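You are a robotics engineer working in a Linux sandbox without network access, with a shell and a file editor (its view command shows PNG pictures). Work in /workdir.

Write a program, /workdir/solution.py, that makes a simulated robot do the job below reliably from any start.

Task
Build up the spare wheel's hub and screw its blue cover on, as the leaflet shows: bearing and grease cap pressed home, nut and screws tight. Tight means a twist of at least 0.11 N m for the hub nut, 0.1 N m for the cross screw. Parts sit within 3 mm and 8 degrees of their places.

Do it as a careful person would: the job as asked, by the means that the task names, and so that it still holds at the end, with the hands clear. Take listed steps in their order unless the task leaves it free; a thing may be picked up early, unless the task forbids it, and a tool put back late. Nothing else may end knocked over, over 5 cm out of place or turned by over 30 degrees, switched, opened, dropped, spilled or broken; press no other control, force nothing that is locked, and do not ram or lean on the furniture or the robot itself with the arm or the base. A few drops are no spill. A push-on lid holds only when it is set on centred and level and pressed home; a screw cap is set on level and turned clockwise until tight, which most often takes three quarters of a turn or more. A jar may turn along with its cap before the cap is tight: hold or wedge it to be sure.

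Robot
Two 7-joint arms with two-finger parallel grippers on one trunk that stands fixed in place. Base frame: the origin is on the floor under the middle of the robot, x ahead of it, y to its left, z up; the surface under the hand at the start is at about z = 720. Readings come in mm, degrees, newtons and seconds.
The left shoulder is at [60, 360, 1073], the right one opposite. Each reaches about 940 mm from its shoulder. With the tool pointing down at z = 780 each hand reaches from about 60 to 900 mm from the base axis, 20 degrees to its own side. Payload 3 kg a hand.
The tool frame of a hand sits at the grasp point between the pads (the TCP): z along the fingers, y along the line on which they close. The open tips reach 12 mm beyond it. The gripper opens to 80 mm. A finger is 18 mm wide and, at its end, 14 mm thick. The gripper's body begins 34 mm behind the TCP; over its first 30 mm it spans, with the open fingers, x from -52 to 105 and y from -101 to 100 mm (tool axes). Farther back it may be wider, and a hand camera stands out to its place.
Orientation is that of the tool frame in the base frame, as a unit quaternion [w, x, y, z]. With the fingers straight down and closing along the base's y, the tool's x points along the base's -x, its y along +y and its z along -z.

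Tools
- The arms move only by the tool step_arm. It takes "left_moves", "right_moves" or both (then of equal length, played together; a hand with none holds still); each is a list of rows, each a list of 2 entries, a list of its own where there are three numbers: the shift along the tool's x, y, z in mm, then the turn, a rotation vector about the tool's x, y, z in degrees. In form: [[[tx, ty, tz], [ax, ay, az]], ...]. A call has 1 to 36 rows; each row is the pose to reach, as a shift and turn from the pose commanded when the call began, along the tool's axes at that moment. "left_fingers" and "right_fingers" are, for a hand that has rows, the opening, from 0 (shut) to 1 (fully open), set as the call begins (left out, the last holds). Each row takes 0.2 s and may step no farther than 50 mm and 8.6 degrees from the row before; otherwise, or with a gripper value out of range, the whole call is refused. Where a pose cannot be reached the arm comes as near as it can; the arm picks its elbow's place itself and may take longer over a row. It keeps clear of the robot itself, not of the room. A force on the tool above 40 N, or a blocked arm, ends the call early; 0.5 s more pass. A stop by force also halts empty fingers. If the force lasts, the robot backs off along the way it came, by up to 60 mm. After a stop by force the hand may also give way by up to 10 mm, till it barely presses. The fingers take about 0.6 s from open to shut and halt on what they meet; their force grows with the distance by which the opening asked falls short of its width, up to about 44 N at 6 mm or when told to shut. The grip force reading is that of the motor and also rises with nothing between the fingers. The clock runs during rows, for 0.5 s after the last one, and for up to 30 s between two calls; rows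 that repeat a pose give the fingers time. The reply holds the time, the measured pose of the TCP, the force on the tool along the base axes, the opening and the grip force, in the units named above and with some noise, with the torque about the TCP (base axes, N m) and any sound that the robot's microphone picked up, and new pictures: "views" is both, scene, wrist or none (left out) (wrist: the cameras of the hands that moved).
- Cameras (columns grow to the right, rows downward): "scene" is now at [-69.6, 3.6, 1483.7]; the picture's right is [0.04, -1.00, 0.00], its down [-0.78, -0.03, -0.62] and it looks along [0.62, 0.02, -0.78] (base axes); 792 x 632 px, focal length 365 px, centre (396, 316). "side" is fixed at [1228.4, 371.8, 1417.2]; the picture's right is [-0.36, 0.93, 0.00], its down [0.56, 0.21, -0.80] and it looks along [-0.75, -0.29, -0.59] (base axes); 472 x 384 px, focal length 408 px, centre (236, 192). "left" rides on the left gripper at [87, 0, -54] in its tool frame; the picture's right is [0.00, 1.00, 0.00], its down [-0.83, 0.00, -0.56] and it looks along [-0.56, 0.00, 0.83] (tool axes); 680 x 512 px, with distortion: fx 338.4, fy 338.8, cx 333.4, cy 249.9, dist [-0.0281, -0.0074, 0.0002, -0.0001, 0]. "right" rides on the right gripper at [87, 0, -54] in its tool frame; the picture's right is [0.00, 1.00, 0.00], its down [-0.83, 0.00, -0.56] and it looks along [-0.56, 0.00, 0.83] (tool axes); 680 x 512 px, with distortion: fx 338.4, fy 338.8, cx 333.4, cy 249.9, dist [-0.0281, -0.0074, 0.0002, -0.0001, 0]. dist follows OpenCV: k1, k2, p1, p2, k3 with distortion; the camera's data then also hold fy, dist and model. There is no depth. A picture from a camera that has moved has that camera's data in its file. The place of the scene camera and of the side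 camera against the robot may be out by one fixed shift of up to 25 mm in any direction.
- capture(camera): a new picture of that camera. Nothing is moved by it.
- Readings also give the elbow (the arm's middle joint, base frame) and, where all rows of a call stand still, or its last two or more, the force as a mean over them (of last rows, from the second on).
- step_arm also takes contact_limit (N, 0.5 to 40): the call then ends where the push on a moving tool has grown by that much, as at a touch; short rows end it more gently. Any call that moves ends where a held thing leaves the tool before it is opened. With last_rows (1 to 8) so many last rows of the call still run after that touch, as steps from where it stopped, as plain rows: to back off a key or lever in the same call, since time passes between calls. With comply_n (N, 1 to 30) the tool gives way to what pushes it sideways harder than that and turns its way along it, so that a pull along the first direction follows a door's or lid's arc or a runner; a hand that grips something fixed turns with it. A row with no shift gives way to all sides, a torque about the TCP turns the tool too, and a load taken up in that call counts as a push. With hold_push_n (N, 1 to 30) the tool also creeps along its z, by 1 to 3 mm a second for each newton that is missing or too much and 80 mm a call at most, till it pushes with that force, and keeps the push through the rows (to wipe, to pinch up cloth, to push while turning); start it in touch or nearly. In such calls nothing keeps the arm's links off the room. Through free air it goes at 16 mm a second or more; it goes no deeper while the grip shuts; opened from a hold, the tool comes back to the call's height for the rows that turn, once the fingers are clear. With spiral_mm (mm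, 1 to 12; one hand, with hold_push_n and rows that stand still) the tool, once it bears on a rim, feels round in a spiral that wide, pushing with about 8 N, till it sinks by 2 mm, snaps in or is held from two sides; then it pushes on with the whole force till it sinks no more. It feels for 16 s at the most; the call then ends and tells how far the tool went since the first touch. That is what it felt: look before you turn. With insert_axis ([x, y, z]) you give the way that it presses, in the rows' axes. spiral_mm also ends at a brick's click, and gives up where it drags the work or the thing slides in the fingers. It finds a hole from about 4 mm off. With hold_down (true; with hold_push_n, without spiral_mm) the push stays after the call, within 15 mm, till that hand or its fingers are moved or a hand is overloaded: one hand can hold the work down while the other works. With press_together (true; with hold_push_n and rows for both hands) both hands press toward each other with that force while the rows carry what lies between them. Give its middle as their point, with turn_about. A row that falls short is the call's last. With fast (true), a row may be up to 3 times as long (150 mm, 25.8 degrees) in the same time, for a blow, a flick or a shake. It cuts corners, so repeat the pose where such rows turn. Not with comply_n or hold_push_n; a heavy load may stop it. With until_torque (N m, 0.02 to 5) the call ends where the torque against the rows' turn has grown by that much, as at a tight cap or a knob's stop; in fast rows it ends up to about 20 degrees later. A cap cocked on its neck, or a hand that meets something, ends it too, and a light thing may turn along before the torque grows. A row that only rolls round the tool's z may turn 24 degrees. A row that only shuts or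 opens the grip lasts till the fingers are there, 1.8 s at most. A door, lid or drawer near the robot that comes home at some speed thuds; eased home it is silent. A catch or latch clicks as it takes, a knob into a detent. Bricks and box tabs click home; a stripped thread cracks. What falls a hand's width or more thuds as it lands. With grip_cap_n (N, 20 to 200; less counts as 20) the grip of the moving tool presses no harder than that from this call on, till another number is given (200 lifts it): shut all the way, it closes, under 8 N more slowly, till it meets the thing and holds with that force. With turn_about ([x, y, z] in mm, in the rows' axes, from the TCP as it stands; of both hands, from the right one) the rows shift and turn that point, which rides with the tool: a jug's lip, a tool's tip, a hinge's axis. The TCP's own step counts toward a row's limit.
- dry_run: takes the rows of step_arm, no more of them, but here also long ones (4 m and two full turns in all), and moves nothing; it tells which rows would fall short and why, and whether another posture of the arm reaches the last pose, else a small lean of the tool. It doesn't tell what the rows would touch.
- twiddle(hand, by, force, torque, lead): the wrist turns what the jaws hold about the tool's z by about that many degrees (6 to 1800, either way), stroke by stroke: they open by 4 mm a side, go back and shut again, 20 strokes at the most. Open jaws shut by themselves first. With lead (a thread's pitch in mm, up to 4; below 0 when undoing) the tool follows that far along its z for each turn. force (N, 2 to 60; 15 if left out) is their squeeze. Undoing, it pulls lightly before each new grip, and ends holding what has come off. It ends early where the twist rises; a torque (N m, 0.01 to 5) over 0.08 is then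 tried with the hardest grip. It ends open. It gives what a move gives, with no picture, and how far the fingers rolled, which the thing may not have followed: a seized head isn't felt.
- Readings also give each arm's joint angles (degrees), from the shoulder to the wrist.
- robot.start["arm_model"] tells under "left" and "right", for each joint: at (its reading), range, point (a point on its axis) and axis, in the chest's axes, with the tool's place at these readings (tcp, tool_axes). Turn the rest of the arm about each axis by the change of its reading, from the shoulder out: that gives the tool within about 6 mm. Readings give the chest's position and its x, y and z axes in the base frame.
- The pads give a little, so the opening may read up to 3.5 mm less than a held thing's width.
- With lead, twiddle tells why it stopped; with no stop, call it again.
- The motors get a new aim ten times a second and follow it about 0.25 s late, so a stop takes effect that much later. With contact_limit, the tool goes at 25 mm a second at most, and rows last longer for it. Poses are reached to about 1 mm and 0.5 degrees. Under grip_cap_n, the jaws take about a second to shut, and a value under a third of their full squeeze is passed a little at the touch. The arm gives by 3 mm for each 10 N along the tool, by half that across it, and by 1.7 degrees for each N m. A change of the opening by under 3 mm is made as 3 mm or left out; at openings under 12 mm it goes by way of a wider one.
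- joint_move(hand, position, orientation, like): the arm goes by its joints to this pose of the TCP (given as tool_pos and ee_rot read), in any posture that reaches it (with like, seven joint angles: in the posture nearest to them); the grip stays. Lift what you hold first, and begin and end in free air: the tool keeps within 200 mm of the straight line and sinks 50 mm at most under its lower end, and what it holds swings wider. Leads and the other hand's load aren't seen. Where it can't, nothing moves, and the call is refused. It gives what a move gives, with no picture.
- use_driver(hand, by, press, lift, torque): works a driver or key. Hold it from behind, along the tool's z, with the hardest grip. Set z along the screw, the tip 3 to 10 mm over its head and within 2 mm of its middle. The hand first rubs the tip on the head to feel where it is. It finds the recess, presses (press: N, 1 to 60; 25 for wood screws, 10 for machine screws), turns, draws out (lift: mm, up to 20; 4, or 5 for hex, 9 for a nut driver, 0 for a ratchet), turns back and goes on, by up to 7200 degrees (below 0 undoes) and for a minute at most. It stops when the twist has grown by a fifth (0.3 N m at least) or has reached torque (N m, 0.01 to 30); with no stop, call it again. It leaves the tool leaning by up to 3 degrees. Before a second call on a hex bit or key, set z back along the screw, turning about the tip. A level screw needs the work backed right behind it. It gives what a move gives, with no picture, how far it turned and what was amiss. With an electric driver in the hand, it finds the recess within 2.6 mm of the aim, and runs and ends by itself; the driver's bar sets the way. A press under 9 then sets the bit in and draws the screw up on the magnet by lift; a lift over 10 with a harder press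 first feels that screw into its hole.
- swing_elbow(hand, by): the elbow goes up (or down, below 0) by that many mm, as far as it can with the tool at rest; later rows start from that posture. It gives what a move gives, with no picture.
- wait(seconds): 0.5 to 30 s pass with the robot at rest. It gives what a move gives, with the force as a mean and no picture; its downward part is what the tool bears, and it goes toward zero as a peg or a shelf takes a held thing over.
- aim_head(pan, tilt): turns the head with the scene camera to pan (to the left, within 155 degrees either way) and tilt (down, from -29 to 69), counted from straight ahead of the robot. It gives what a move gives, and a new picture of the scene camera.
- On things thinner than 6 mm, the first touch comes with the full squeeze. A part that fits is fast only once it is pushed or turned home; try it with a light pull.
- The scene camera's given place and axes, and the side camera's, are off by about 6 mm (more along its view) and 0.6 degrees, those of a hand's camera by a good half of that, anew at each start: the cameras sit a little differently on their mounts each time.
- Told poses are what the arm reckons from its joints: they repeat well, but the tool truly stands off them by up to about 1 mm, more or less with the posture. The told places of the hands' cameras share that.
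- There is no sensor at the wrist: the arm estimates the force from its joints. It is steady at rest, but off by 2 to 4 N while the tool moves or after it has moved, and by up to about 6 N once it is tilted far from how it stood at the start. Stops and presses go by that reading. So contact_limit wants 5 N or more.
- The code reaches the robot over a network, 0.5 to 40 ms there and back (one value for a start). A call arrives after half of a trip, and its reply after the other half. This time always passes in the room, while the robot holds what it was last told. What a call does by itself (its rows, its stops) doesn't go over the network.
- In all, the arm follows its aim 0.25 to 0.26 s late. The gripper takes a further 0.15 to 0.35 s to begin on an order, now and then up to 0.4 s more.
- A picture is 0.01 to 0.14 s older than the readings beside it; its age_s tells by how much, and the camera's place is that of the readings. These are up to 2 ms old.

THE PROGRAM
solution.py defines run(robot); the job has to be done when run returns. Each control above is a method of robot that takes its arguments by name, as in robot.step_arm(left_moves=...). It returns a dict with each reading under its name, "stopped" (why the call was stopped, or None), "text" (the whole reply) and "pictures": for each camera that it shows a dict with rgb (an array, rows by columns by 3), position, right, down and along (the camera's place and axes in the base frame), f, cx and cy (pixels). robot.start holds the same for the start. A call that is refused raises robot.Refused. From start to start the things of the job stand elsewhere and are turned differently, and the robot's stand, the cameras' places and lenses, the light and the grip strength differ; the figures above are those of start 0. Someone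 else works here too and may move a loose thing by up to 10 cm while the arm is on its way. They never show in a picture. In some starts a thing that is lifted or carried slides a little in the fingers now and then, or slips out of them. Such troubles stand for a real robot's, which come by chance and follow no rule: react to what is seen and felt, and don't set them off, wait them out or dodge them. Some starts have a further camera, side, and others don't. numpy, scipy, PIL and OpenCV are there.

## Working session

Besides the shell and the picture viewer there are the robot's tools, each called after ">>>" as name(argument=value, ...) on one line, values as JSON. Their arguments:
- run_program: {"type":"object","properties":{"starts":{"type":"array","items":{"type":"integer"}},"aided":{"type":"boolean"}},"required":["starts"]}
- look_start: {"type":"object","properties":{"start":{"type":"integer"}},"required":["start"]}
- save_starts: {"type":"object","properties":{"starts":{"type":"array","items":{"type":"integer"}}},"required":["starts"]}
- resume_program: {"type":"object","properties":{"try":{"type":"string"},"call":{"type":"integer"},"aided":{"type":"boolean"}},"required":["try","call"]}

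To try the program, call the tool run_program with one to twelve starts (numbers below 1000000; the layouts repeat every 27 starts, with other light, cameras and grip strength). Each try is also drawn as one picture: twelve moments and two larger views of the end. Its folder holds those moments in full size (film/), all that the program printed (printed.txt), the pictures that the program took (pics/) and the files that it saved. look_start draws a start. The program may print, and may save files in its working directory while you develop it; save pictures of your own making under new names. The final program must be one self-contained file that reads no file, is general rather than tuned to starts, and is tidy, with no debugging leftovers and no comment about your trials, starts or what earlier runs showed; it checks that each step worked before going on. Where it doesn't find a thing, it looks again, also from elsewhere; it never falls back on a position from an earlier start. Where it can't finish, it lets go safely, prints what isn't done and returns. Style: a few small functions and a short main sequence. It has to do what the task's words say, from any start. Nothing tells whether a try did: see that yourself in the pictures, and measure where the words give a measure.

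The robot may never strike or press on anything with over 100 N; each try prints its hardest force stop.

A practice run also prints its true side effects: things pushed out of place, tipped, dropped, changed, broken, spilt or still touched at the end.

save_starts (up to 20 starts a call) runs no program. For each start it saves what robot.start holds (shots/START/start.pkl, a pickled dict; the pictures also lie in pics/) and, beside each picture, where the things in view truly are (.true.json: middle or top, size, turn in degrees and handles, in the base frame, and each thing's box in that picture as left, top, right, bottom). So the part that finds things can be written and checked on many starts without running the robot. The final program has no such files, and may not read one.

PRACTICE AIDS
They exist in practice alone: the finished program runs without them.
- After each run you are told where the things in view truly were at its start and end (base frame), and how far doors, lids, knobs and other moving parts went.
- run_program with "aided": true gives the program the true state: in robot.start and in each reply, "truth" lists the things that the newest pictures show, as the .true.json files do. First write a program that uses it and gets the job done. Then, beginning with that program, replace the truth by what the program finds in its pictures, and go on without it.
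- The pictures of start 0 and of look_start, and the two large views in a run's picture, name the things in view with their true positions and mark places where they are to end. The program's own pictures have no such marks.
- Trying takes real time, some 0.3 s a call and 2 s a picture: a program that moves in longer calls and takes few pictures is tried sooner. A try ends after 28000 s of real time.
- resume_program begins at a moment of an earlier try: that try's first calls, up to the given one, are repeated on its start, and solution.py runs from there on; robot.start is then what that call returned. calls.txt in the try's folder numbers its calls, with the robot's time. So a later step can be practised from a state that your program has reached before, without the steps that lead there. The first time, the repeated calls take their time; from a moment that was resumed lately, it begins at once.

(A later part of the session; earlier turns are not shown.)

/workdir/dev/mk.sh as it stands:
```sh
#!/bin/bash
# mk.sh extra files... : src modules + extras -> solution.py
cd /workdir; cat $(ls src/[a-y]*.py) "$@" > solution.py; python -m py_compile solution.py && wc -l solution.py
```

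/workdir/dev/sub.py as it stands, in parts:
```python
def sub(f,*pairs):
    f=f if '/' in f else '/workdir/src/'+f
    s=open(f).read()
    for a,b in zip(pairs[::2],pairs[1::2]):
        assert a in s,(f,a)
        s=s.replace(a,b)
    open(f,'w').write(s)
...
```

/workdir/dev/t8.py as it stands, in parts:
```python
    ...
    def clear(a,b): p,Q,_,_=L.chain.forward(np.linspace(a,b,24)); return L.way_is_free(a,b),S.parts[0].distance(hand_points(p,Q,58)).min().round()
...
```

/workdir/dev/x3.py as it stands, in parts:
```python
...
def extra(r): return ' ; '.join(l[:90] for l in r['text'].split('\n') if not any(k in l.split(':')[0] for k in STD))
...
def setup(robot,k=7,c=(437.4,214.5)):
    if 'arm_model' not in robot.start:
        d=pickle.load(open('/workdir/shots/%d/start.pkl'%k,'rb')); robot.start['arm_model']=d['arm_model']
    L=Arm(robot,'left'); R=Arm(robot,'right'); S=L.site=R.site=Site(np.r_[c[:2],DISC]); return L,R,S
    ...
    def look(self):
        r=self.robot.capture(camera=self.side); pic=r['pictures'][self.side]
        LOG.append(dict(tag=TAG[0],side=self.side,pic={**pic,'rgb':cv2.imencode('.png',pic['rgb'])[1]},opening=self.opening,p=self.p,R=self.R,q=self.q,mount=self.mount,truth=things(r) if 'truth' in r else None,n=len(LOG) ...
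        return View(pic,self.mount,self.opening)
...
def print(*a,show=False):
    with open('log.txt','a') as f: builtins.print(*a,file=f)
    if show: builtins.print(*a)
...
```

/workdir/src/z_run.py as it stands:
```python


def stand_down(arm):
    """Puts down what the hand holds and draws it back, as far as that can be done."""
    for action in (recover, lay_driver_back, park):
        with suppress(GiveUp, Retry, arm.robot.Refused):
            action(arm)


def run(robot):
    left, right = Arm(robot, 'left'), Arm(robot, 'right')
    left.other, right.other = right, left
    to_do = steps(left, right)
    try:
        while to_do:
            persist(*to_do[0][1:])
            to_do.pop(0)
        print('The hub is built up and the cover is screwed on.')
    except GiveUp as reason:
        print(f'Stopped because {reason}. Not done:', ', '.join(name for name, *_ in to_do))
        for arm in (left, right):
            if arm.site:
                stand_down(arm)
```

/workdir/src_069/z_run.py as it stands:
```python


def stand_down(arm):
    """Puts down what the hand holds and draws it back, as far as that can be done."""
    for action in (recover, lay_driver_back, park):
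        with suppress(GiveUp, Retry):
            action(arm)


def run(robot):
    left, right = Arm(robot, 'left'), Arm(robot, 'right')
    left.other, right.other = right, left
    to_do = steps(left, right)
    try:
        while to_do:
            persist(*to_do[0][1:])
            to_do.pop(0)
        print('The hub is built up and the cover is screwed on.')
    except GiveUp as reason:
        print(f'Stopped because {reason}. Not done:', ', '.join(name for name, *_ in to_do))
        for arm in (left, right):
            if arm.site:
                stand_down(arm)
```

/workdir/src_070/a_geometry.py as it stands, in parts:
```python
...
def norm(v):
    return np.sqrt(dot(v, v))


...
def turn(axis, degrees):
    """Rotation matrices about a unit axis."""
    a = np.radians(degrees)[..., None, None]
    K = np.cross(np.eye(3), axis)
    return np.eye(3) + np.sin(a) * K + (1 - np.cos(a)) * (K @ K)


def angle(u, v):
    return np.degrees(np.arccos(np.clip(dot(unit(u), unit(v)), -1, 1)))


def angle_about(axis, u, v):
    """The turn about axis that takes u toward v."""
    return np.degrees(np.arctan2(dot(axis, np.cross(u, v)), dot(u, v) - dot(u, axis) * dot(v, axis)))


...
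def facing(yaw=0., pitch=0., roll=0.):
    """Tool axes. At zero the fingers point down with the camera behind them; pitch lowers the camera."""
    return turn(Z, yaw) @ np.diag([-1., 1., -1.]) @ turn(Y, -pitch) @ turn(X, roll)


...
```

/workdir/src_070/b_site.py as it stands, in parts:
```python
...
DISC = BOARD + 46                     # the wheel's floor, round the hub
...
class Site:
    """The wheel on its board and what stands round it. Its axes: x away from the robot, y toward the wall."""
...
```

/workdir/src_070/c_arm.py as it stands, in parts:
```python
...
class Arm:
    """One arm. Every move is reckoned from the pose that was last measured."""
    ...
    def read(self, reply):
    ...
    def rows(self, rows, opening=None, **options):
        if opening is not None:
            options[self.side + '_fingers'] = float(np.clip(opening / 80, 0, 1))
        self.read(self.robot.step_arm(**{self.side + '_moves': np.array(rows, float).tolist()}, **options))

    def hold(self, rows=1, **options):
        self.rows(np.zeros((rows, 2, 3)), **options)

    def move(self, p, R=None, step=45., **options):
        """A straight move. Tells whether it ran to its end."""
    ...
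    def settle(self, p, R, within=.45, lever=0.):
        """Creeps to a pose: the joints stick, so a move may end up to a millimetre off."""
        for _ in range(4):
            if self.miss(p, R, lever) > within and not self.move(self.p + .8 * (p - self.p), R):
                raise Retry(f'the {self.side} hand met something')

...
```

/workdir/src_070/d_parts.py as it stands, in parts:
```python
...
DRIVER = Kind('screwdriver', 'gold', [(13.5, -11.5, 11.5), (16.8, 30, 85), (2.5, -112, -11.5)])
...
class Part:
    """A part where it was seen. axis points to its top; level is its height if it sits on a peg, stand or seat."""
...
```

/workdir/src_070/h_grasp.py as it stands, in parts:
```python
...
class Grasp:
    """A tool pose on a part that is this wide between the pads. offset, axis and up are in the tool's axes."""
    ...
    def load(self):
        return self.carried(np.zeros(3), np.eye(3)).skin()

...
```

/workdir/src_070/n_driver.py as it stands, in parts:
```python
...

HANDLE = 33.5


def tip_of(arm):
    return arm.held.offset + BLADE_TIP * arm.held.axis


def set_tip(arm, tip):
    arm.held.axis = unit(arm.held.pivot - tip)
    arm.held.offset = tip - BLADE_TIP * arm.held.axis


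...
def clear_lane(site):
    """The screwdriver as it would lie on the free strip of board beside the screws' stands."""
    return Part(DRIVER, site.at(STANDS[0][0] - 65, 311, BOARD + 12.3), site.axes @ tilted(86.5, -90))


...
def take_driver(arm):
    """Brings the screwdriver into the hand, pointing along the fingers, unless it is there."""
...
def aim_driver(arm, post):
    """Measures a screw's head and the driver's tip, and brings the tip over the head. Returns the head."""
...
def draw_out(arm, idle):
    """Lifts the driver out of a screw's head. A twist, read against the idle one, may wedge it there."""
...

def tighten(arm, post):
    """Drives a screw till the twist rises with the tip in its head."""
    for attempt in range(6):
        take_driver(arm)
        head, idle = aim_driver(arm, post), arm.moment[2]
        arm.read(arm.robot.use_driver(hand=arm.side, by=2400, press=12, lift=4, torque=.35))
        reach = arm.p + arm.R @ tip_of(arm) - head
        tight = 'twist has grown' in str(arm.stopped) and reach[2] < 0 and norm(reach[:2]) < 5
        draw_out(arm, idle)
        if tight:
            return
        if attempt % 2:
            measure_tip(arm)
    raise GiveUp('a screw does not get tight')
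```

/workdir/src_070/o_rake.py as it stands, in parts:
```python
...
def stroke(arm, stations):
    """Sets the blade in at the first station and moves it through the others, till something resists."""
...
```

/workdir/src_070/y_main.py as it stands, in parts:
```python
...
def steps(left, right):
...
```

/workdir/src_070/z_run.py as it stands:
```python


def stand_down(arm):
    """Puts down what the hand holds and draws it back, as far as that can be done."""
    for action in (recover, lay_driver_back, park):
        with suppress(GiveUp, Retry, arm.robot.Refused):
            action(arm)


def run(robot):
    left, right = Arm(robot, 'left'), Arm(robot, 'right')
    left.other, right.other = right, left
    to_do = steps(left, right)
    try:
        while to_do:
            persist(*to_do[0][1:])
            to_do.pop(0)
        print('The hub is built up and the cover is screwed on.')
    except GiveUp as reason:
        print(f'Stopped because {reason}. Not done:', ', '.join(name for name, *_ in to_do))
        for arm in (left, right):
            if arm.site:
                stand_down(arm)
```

```bash
cd /workdir; export OMP_NUM_THREADS=1 OPENBLAS_NUM_THREADS=1; cat > dev/t104.py <<'E'
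def run(robot):
    import traceback, builtins
    P=builtins.print
    L,Rr,S=setup(robot,7,(487,115)); L.other,Rr.other=Rr,L
    p0,R0=L.p.copy(),L.R.copy(); tip=np.array([-1,1.6,-185.])@R0; head=p0+R0@tip-7*Z
    g=Grasp(Part(DRIVER,p0,Z),p0,R0,HANDLE); g.pivot=5*Z; g.measured=True; L.held=g; set_tip(L,tip)
    S.unfitted={k:0 for k in S.unfitted}; S.unfitted[DRIVER]=1; S.driver_home=clear_lane(S); S.driver_out=True
    def show(tag): P(tag,L.reply['time_s'],'reach',(L.p+L.R@tip_of(L)-head).round(1),'lean',round(angle(L.R[:,2],-Z),1),'yaw',round(angle_about(Z,Y,L.R[:,1])),'M',L.moment,'F',L.force,'op',L.opening,extra(L.reply)[-70:])
    def aim(yaw):
        R=facing(yaw); L.move(head+15*Z-R@tip_of(L),R); L.move(head+7*Z-R@tip_of(L),R); L.settle(head+7*Z-R@tip_of(L),R,.4,lever=185)
    try:
        show('start')
        L.hold(4,hold_push_n=10); L.hold(6,hold_push_n=10); show('press')
        for i in range(9):
            L.rows([[np.zeros(3),Z*a] for a in (4,8,12,12,12)],hold_push_n=10,turn_about=tip.tolist()); show('own')
            if abs(L.moment[2]+.17)>.45: break
        draw_out(L,-.17); show('out')
        for yaw,torque in ((100,.35),(-20,.35),(40,.12)):
            aim(yaw); idle=L.moment[2]; L.look()
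            L.read(robot.use_driver(hand='left',by=2400,press=12,lift=4,torque=torque)); show(f'drive {yaw} {torque}')
            L.look(); draw_out(L,idle)
    except Exception: P(traceback.format_exc()[-700:])
E
dev/mk.sh dev/x3.py dev/t104.py; python dev/names.py 2>/dev/null | grep -v "unused" | head -5; grep -h -B2 -A2 "drv 0.70" runs/*/printed.txt | cut -c1-170 | head -12
```

```text
2440 solution.py
unread attrs set()
long [] lines 2297
drv 0.45 t 815.2 [ 517.2  116.8 1008.8] F [ 0.6  0.2 -1.1] M [0.1  0.23 0.08] op 32.2 | turned: 111.0
    [([510.0, 141.0, 818.0], -8.0)]
drv 0.70 t 824.0 [ 515.5  121.5 1005. ] F [-0.8  0.   2.3] M [ 0.08 -0.06 -0.05] op 32.1 | turned: 58.0 ; stopped: the bit has left its recess
    [([510.0, 141.0, 818.0], -8.0)]
drv 1.00 t 858.2 [ 520.7  123.6 1005.2] F [-1.   2.1  0.7] M [-0.26  0.24  0.12] op 32.1 | turned: 50.0 ; stopped: the bit has left its recess
```

>>> resume_program(try="070_start104", call=1452)

```text
start 104: the program ran to its end; ended at 2396 s after 13 calls; force stops 0; side effects: fw driver is still touched; picture: runs/073_start104/film.png
truly, at the start (base frame, mm): spacer middle [632.0, 449.0, 737.0], turned 169.0 degrees; dust seal middle [672.0, 515.0, 735.0], turned -90.0 degrees; axle washer middle [612.0, 395.0, 743.0], turned -90.0 degrees; rubber bush middle [711.0, 530.0, 737.0], turned 104.0 degrees; rubber bush middle [484.0, 584.0, 728.0], turned 138.0 degrees; rubber bush middle [584.0, 450.0, 737.0], turned -134.0 degrees; rubber bush middle [591.0, 358.0, 737.0], turned 65.0 degrees; blue cover middle [502.0, -250.0, 772.0], turned -90.0 degrees; ball bearing middle [724.0, 408.0, 733.0], turned -81.0 degrees; hub nut middle [774.0, 380.0, 725.0], turned 171.0 degrees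; grease cap middle [535.0, 512.0, 751.0], turned -8.0 degrees; cross screw middle [546.0, 582.0, 724.0], turned 124.0 degrees; cross screw middle [604.0, 572.0, 736.0], turned 169.0 degrees; cross screw middle [492.0, 354.0, 736.0], turned -40.0 degrees; cross screw middle [482.0, 389.0, 743.0], turned -90.0 degrees; cross screwdriver middle [387.0, 440.0, 747.0], turned 90.0 degrees
truly, at the end (base frame, mm): blue cover middle [488.0, 114.0, 836.0], turned -90.0 degrees; grease cap middle [487.0, 115.0, 803.0], turned -28.0 degrees; cross screw middle [413.0, 42.0, 816.0], turned -133.0 degrees; cross screw middle [561.0, 189.0, 816.0], turned -97.0 degrees; cross screw middle [560.0, 41.0, 816.0], turned 67.0 degrees; cross screwdriver middle [560.0, 44.0, 940.0], turned 56.0 degrees; spare wheel middle [487.0, 115.0, 779.0], turned -90.0 degrees; wheel board middle [482.0, 95.0, 738.0], turned -90.0 degrees; leaflet middle [869.0, 88.0, 853.0], turned -83.0 degrees; old engine middle [636.0, -706.0, 852.0], turned -90.0 degrees
start 2377.5 reach [0. 0. 7.] lean 0.1 yaw 40 M [-0.32  0.2  -0.17] F [ 0.2  3.  -1.4] op 28.8 
press 2380.6 reach [-0.   0.4 -1.9] lean 0.3 yaw 40 M [ 0.21  0.46 -0.19] F [-0.8  0.9  8.5] op 28.8 
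own 2382.2 reach [ 0.   0.6 -2.1] lean 0.3 yaw 28 M [ 0.02  0.46 -0.21] F [-1.4  3.9  6.9] op 28.8 
own 2383.7 reach [ 0.4  0.7 -2.1] lean 0.2 yaw 16 M [ 0.16  0.63 -0.21] F [-1.4  3.5 10.2] op 28.8 
own 2385.2 reach [ 0.4  0.9 -1.8] lean 0.4 yaw 4 M [-0.06  0.55 -0.12] F [-1.1  2.8 10.8] op 28.8 
own 2386.8 reach [ 0.4  0.6 -1.9] lean 0.4 yaw -8 M [ 0.17  0.27 -0.03] F [0.2 2.8 8.3] op 28.8 
own 2388.3 reach [ 1.1  0.7 -1.8] lean 0.5 yaw -20 M [0.18 0.56 0.01] F [-0.2  3.7  9.4] op 28.8 
own 2389.8 reach [ 1.6  0.  -3.1] lean 0.2 yaw -32 M [ 0.01  0.28 -0.05] F [-1.8  2.3  9.3] op 28.8 
own 2391.3 reach [ 2.3  0.4 -3.1] lean 0.3 yaw -41 M [0.07 0.26 1.53] F [-1.   1.9  8.8] op 29.1 
Traceback (most recent call last):
  File "solution.py", line 2435, in run
    draw_out(L,-.17); show('out')
    ~~~~~~~~^^^^^^^^
  File "solution.py", line 2399, in g
    r=fn(*a,**k); note(r,*a); return r
                  ~~~~^^^^^^
  File "solution.py", line 2414, in <lambda>
    after('draw_out',lambda r,A,idle:print('  ',seen(A,SCREW)))
                                                ~~~~^^^^^^^^^
  File "solution.py", line 2371, in seen
    TAG[0]=tag; A.look(); T=LOG[-1]['truth']; TAG[0]='other'
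                            ~~~^^^^
IndexError: list index out of range
```

```bash
cd /workdir; cp solution_070.py solution.py
```

```text
(no output)
```

```bash
cd /workdir; export OMP_NUM_THREADS=1 OPENBLAS_NUM_THREADS=1; python - <<'E'
exec(open('/workdir/dev/sub.py').read())
sub('n_driver.py','''def tighten(arm, post):
    """Drives a screw till the twist rises with the tip in its head."""
    for attempt in range(6):
        take_driver(arm)
        head, idle = aim_driver(arm, post), arm.moment[2]
        arm.read(arm.robot.use_driver(hand=arm.side, by=2400, press=12, lift=4, torque=.35))
        reach = arm.p + arm.R @ tip_of(arm) - head
        tight = 'twist has grown' in str(arm.stopped) and reach[2] < 0 and norm(reach[:2]) < 5
        draw_out(arm, idle)
        if tight:
            return
''','''def drive_by_feel(arm):
    """Lets the hand feel for the recess and turn stroke by stroke. Tells whether the twist has risen."""
    arm.read(arm.robot.use_driver(hand=arm.side, by=2400, press=12, lift=4, torque=TWIST))
    return 'twist has grown' in str(arm.stopped)


def drive_by_sight(arm):
    """Presses the tip down where it is aimed and turns it slowly, by half a turn. Tells whether the twist has risen."""
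    arm.hold(10, hold_push_n=10)
    idle = arm.moment[2]
    for _ in range(3):
        arm.rows([[np.zeros(3), 1.8 * row * Z] for row in range(1, 37)], hold_push_n=10, until_torque=TWIST,
                 turn_about=tip_of(arm).tolist())
        if arm.moment[2] - idle > TWIST:
            return True
    return False


def tighten(arm, post):
    """Drives a screw till the twist rises with the tip in its head."""
    for attempt, drive in enumerate((drive_by_feel, drive_by_sight) * 5):
        take_driver(arm)
        head, idle = aim_driver(arm, post), arm.moment[2]
        risen = drive(arm)
        reach = arm.p + arm.R @ tip_of(arm) - head
        draw_out(arm, idle)
        if risen and reach[2] < 0 and norm(reach[:2]) < 5:
            return
''')
sub('n_driver.py','HANDLE = 33.5\n','HANDLE = 33.5\nTWIST = .35                           # N m: well over what a screw needs, and over the drift of the reading\n')
E
cat > dev/t104.py <<'E'
def run(robot):
    import traceback, pickle
    np.set_printoptions(suppress=True,precision=2,linewidth=200)
    robot.start['arm_model']=pickle.load(open('/workdir/shots/7/start.pkl','rb'))['arm_model']
    _read=Arm.read
    def _rd(self,reply): self.reply=reply; _read(self,reply)
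    Arm.read=_rd
    L=Arm(robot,'left'); Rr=Arm(robot,'right'); S=L.site=Rr.site=Site(np.r_[487,115,DISC]); L.other,Rr.other=Rr,L
    p0,R0=L.p.copy(),L.R.copy(); tip=np.array([-1,1.6,-185.])@R0
    g=Grasp(Part(DRIVER,p0,Z),p0,R0,HANDLE); g.pivot=5*Z; g.measured=True; L.held=g; set_tip(L,tip)
    S.unfitted={k:0 for k in S.unfitted}
    H=[p0+R0@tip-7*Z]
    def show(tag): print(tag,L.reply['time_s'],'reach',(L.p+L.R@tip_of(L)-H[0]).round(1),'yaw',round(angle_about(Z,Y,L.R[:,1])),'q7',L.q[6],'Mz',L.moment[2],'op',L.opening,str(L.stopped)[:50],[l for l in L.reply['text'].split('\n') if 'sound' in l or 'crack' in l or l.startswith('turned')])
    rows=L.rows
    def loud(r,**k):
        rows(r,**k)
        if 'until_torque' in k: show('    stroke')
    L.rows=loud
    try:
        L.move(L.p+10*Z)
        for n,post in enumerate([(73.5,-73.5),(73.5,-73.5),(73.5,73.5),(-73.5,73.5),(-73.5,-73.5),(-73.5,-73.5)]):
            H[0]=aim_driver(L,post); idle=L.moment[2]; print('post',post,H[0],tip_of(L),idle)
            print('  ->',drive_by_sight(L))
            if n in (0,4):
                L.rows([[np.zeros(3),-4*i*Z] for i in range(1,37)],hold_push_n=10,turn_about=tip_of(L).tolist()); show('  loosened')
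            draw_out(L,idle); show('  out')
    except Exception: print(traceback.format_exc()[-700:])
E
dev/mk.sh dev/t104.py
```

```text
2319 solution.py
```

>>> resume_program(try="070_start104", call=1452)

```text
start 104: the program ran to its end; ended at 2592 s after 81 calls; force stops 0; side effects: fw driver is still touched; picture: runs/074_start104/film.png
truly, at the start (base frame, mm): spacer middle [632.0, 449.0, 737.0], turned 169.0 degrees; dust seal middle [672.0, 515.0, 735.0], turned -90.0 degrees; axle washer middle [612.0, 395.0, 743.0], turned -90.0 degrees; rubber bush middle [711.0, 530.0, 737.0], turned 104.0 degrees; rubber bush middle [484.0, 584.0, 728.0], turned 138.0 degrees; rubber bush middle [584.0, 450.0, 737.0], turned -134.0 degrees; rubber bush middle [591.0, 358.0, 737.0], turned 65.0 degrees; blue cover middle [502.0, -250.0, 772.0], turned -90.0 degrees; ball bearing middle [724.0, 408.0, 733.0], turned -81.0 degrees; hub nut middle [774.0, 380.0, 725.0], turned 171.0 degrees; grease cap middle [535.0, 512.0, 751.0], turned -8.0 degrees; cross screw middle [546.0, 582.0, 724.0], turned 124.0 degrees; cross screw middle [604.0, 572.0, 736.0], turned 169.0 degrees; cross screw middle [492.0, 354.0, 736.0], turned -40.0 degrees; cross screw middle [482.0, 389.0, 743.0], turned -90.0 degrees; cross screwdriver middle [387.0, 440.0, 747.0], turned 90.0 degrees
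truly, at the end (base frame, mm): blue cover middle [489.0, 115.0, 836.0], turned -90.0 degrees; grease cap middle [487.0, 115.0, 803.0], turned -28.0 degrees; cross screw middle [413.0, 42.0, 816.0], turned -112.0 degrees; cross screw middle [414.0, 189.0, 816.0], turned -35.0 degrees; cross screw middle [560.0, 41.0, 816.0], turned 96.0 degrees; cross screwdriver middle [415.0, 41.0, 943.0], turned -76.0 degrees; spare wheel middle [487.0, 115.0, 779.0], turned -90.0 degrees; wheel board middle [482.0, 95.0, 738.0], turned -90.0 degrees; old engine middle [636.0, -706.0, 852.0], turned -90.0 degrees
14 q7 48.4 Mz -0.11 op 28.8 None []
  out 2424.2 reach [ 2.8 -1.   2.4] yaw 14 q7 47.6 Mz -0.14 op 28.8 None []
post (73.5, -73.5) [559.89  40.02 827.  ] [ -4.51   1.99 184.94] -0.13
    stroke 2442.1 reach [ 0.3 -2.6 -8.5] yaw -25 q7 9.3 Mz -0.35 op 28.8 None []
    stroke 2446.9 reach [-1.  -2.2 -8.6] yaw -49 q7 -14.6 Mz -0.21 op 28.8 stopped in row 14 (left hand): the torque grew by  []
    stroke 2456.6 reach [-2.1 -1.1 -8.8] yaw -113 q7 -78.8 Mz -0.32 op 28.8 None []
  -> False
  out 2459.0 reach [-1.2 -2.1  3.6] yaw -114 q7 -78.9 Mz -0.16 op 28.8 None []
post (73.5, 73.5) [558.85 189.48 827.  ] [ -1.51   1.39 184.99] -0.16
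    stroke 2478.8 reach [ 2.7 -0.2 -8.4] yaw -25 q7 -1.6 Mz -0.2 op 28.8 None []
    stroke 2486.5 reach [ 2.7 -1.1 -8.6] yaw -89 q7 -64.5 Mz -0.38 op 28.8 None []
    stroke 2487.8 reach [ 3.  -1.2 -8.1] yaw -94 q7 -66.9 Mz -0.24 op 28.8 stopped in row 4 (left hand): the torque grew by t []
  -> False
  out 2490.3 reach [ 2.6 -1.5  9.4] yaw -94 q7 -68.6 Mz -0.21 op 28.8 None []
post (-73.5, 73.5) [411.76 187.9  827.  ] [ -1.51   1.39 184.99] -0.29
    stroke 2504.4 reach [ 1.2  0.9 -7.7] yaw 40 q7 66.8 Mz -0.02 op 28.8 stopped in row 3 (left hand): the torque grew by t []
    stroke 2505.3 reach [ 1.8  1.  -7.8] yaw 40 q7 66.1 Mz -0.03 op 28.8 stopped in row 2 (left hand): the torque grew by t []
    stroke 2506.2 reach [ 2.   0.6 -7.7] yaw 40 q7 66.0 Mz 0.02 op 28.8 stopped in row 2 (left hand): the torque grew by t []
  -> False
  out 2509.7 reach [ 1.7  1.2 10.4] yaw 41 q7 67.7 Mz -0.39 op 28.8 None []
post (-73.5, -73.5) [411.77  40.81 827.  ] [ -2.71   1.79 184.98] -0.32
    stroke 2528.3 reach [ 2.  -2.5 -5.4] yaw -25 q7 17.6 Mz -0.21 op 28.8 None []
    stroke 2536.4 reach [ 3.3 -0.7 -7.4] yaw -90 q7 -46.2 Mz -0.42 op 28.8 None []
    stroke 2546.4 reach [ 1.7 -1.6 -8.3] yaw -142 q7 -99.4 Mz -0.16 op 28.8 stopped in row 30 (left hand): the torque grew by  []
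  -> False
  loosened 2554.3 reach [ 3.7  1.4 -7.9] yaw 2 q7 44.7 Mz -0.1 op 28.8 None []
  out 2556.7 reach [ 1.6 -1.7  6.5] yaw 2 q7 43.7 Mz -0.18 op 28.8 None []
post (-73.5, -73.5) [411.84  40.58 827.  ] [ -2.31   2.59 184.98] -0.28
    stroke 2574.0 reach [ 2.9 -1.2 -5. ] yaw -24 q7 18.4 Mz -0.04 op 28.8 None []
    stroke 2581.7 reach [ 0.4 -1.5 -5.2] yaw -89 q7 -46.4 Mz 0.1 op 28.8 None []
    stroke 2589.5 reach [-0.4  0.5 -5.4] yaw -154 q7 -111.2 Mz -0.18 op 28.8 None []
  -> False
  out 2591.8 reach [-0.1  0.6  7.9] yaw -154 q7 -111.3 Mz -0.22 op 28.8 None []
```

```bash
cd /workdir; cp solution_070.py solution.py
```

```text
(no output)
```

```bash
cd /workdir; export OMP_NUM_THREADS=1 OPENBLAS_NUM_THREADS=1; python - <<'E'
exec(open('/workdir/dev/sub.py').read())
s=open('/workdir/src/n_driver.py').read()
a=s.index('def drive_by_sight'); b=s.index('def tighten')
s=s[:a]+'''def drive_by_sight(arm):
    """Presses the tip down where it is aimed and turns it in small steps. Tells whether the twist has risen."""
    arm.hold(10, hold_push_n=10)
    idle = arm.moment[2]
    for _ in range(45):
        arm.rows([[np.zeros(3), 3.5 * Z]], hold_push_n=10, turn_about=tip_of(arm).tolist())
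        if arm.moment[2] - idle > TWIST + .2:
            return True
    return False


'''+s[b:]
s=s.replace("enumerate((drive_by_feel, drive_by_sight) * 5)","enumerate([drive_by_feel] * 2 + [drive_by_feel, drive_by_sight] * 4)")
s=s.replace("TWIST = .35                           # N m: well over what a screw needs, and over the drift of the reading","TWIST = .35                           # N m: what a screw needs, and the drift of the reading on top")
open('/workdir/src/n_driver.py','w').write(s)
t=open('/workdir/dev/t104.py').read()
t=t.replace('-185.','-176.3')
a=t.index('    rows=L.rows')
t=t[:a]+'''    rows=L.rows; M=[]
    def loud(r,**k):
        rows(r,**k); M.append(float(L.moment[2]))
    L.rows=loud
    try:
        idle=L.moment[2]; print('->',drive_by_sight(L),M); show('  end'); draw_out(L,idle)
        H[0]=aim_driver(L,(73.5,73.5)); idle=L.moment[2]; print(H[0],tip_of(L),idle); M.clear()
        print('->',drive_by_sight(L),M); show('  end'); draw_out(L,idle); show('  out')
    except Exception: print(traceback.format_exc()[-700:])
'''
open('/workdir/dev/t104.py','w').write(t)
E
dev/mk.sh dev/t104.py
```

```text
2313 solution.py
```

>>> resume_program(try="070_start104", call=1452)

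```text
start 104: the program ran to its end; ended at 2449 s after 83 calls; force stops 0; side effects: fw driver is still touched; picture: runs/075_start104/film.png
truly, at the start (base frame, mm): spacer middle [632.0, 449.0, 737.0], turned 169.0 degrees; dust seal middle [672.0, 515.0, 735.0], turned -90.0 degrees; axle washer middle [612.0, 395.0, 743.0], turned -90.0 degrees; rubber bush middle [711.0, 530.0, 737.0], turned 104.0 degrees; rubber bush middle [484.0, 584.0, 728.0], turned 138.0 degrees; rubber bush middle [584.0, 450.0, 737.0], turned -134.0 degrees; rubber bush middle [591.0, 358.0, 737.0], turned 65.0 degrees; blue cover middle [502.0, -250.0, 772.0], turned -90.0 degrees; ball bearing middle [724.0, 408.0, 733.0], turned -81.0 degrees; hub nut middle [774.0, 380.0, 725.0], turned 171.0 degrees; grease cap middle [535.0, 512.0, 751.0], turned -8.0 degrees; cross screw middle [546.0, 582.0, 724.0], turned 124.0 degrees; cross screw middle [604.0, 572.0, 736.0], turned 169.0 degrees; cross screw middle [492.0, 354.0, 736.0], turned -40.0 degrees; cross screw middle [482.0, 389.0, 743.0], turned -90.0 degrees; cross screwdriver middle [387.0, 440.0, 747.0], turned 90.0 degrees
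truly, at the end (base frame, mm): blue cover middle [488.0, 114.0, 836.0], turned -90.0 degrees; grease cap middle [487.0, 115.0, 803.0], turned -28.0 degrees; cross screw middle [561.0, 189.0, 816.0], turned 162.0 degrees; cross screw middle [414.0, 189.0, 816.0], turned -32.0 degrees; cross screw middle [560.0, 41.0, 816.0], turned 67.0 degrees; cross screwdriver middle [560.0, 189.0, 939.0], turned -26.0 degrees; spare wheel middle [487.0, 115.0, 779.0], turned -90.0 degrees; wheel board middle [482.0, 95.0, 738.0], turned -90.0 degrees; leaflet middle [869.0, 88.0, 853.0], turned -83.0 degrees; old engine middle [636.0, -706.0, 852.0], turned -90.0 degrees
-> True [-0.13, -0.27, -0.27, -0.02, -0.31, -0.14, -0.1, -0.13, -0.18, -0.11, -0.08, 0.01, -0.02, -0.01, -0.09, -0.14, -0.13, -0.13, -0.08, -0.27, -0.28, 0.01, -0.01, 1.04]
  end 2397.2 reach [ 1.6 -0.  -3.1] yaw -39 q7 -5.0 Mz 1.04 op 28.8 None []
[558.88 188.89 827.  ] [  1.67   2.59 176.29] -0.23
-> False [0.03, -0.05, 0.08, -0.15, -0.24, -0.52, -0.07, -0.24, -0.21, -0.17, -0.27, -0.06, -0.11, -0.36, -0.15, -0.26, 0.03, -0.21, -0.17, -0.22, -0.04, -0.17, -0.12, -0.13, -0.31, -0.06, -0.21, -0.16, -0.21, -0.28, -0.22, -0.16, -0.21, -0.22, -0.15, -0.18, -0.21, -0.16, -0.08, -0.4, -0.03, -0.11, -0.18, -0.2, -0.18, -0.26]
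  end 2446.9 reach [ 3.8 -0.6 -3.3] yaw -118 q7 -98.2 Mz -0.26 op 28.8 None []
  out 2449.2 reach [0.1 0.6 9.5] yaw -118 q7 -98.7 Mz -0.12 op 28.8 None []
```

```bash
cd /workdir; cp solution_070.py solution.py
```

```text
(no output)
```

```bash
cd /workdir; python - <<'E'
exec(open('/workdir/dev/sub.py').read())
sub('n_driver.py','''    arm.hold(10, hold_push_n=10)
    idle = arm.moment[2]
    for _ in range(45):
''','''    idle = arm.moment[2]
    arm.hold(10, hold_push_n=10)
    for _ in range(45):
''')
E
dev/mk.sh src/z_run.py; python dev/names.py | grep -v "unused local"; diff solution_070.py solution.py; cp solution.py solution_076.py; cp -r src src_076
```

```text
2314 solution.py
unused {'run'}
unused methods []
unread attrs set()
long [] lines 2314
1806a1807
> TWIST = .35                           # N m: what a screw needs, and the drift of the reading on top
2028a2030,2046
> def drive_by_feel(arm):
>     """Lets the hand feel for the recess and turn stroke by stroke. Tells whether the twist has risen."""
>     arm.read(arm.robot.use_driver(hand=arm.side, by=2400, press=12, lift=4, torque=TWIST))
>     return 'twist has grown' in str(arm.stopped)
> 
> 
> def drive_by_sight(arm):
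>     """Presses the tip down where it is aimed and turns it in small steps. Tells whether the twist has risen."""
>     idle = arm.moment[2]
>     arm.hold(10, hold_push_n=10)
>     for _ in range(45):
>         arm.rows([[np.zeros(3), 3.5 * Z]], hold_push_n=10, turn_about=tip_of(arm).tolist())
>         if arm.moment[2] - idle > TWIST + .2:
>             return True
>     return False
> 
> 
2031c2049
<     for attempt in range(6):
---
>     for attempt, drive in enumerate([drive_by_feel] * 2 + [drive_by_feel, drive_by_sight] * 4):
2034c2052
<         arm.read(arm.robot.use_driver(hand=arm.side, by=2400, press=12, lift=4, torque=.35))
---
>         risen = drive(arm)
2036d2053
<         tight = 'twist has grown' in str(arm.stopped) and reach[2] < 0 and norm(reach[:2]) < 5
2038c2055
<         if tight:
---
>         if risen and reach[2] < 0 and norm(reach[:2]) < 5:
```

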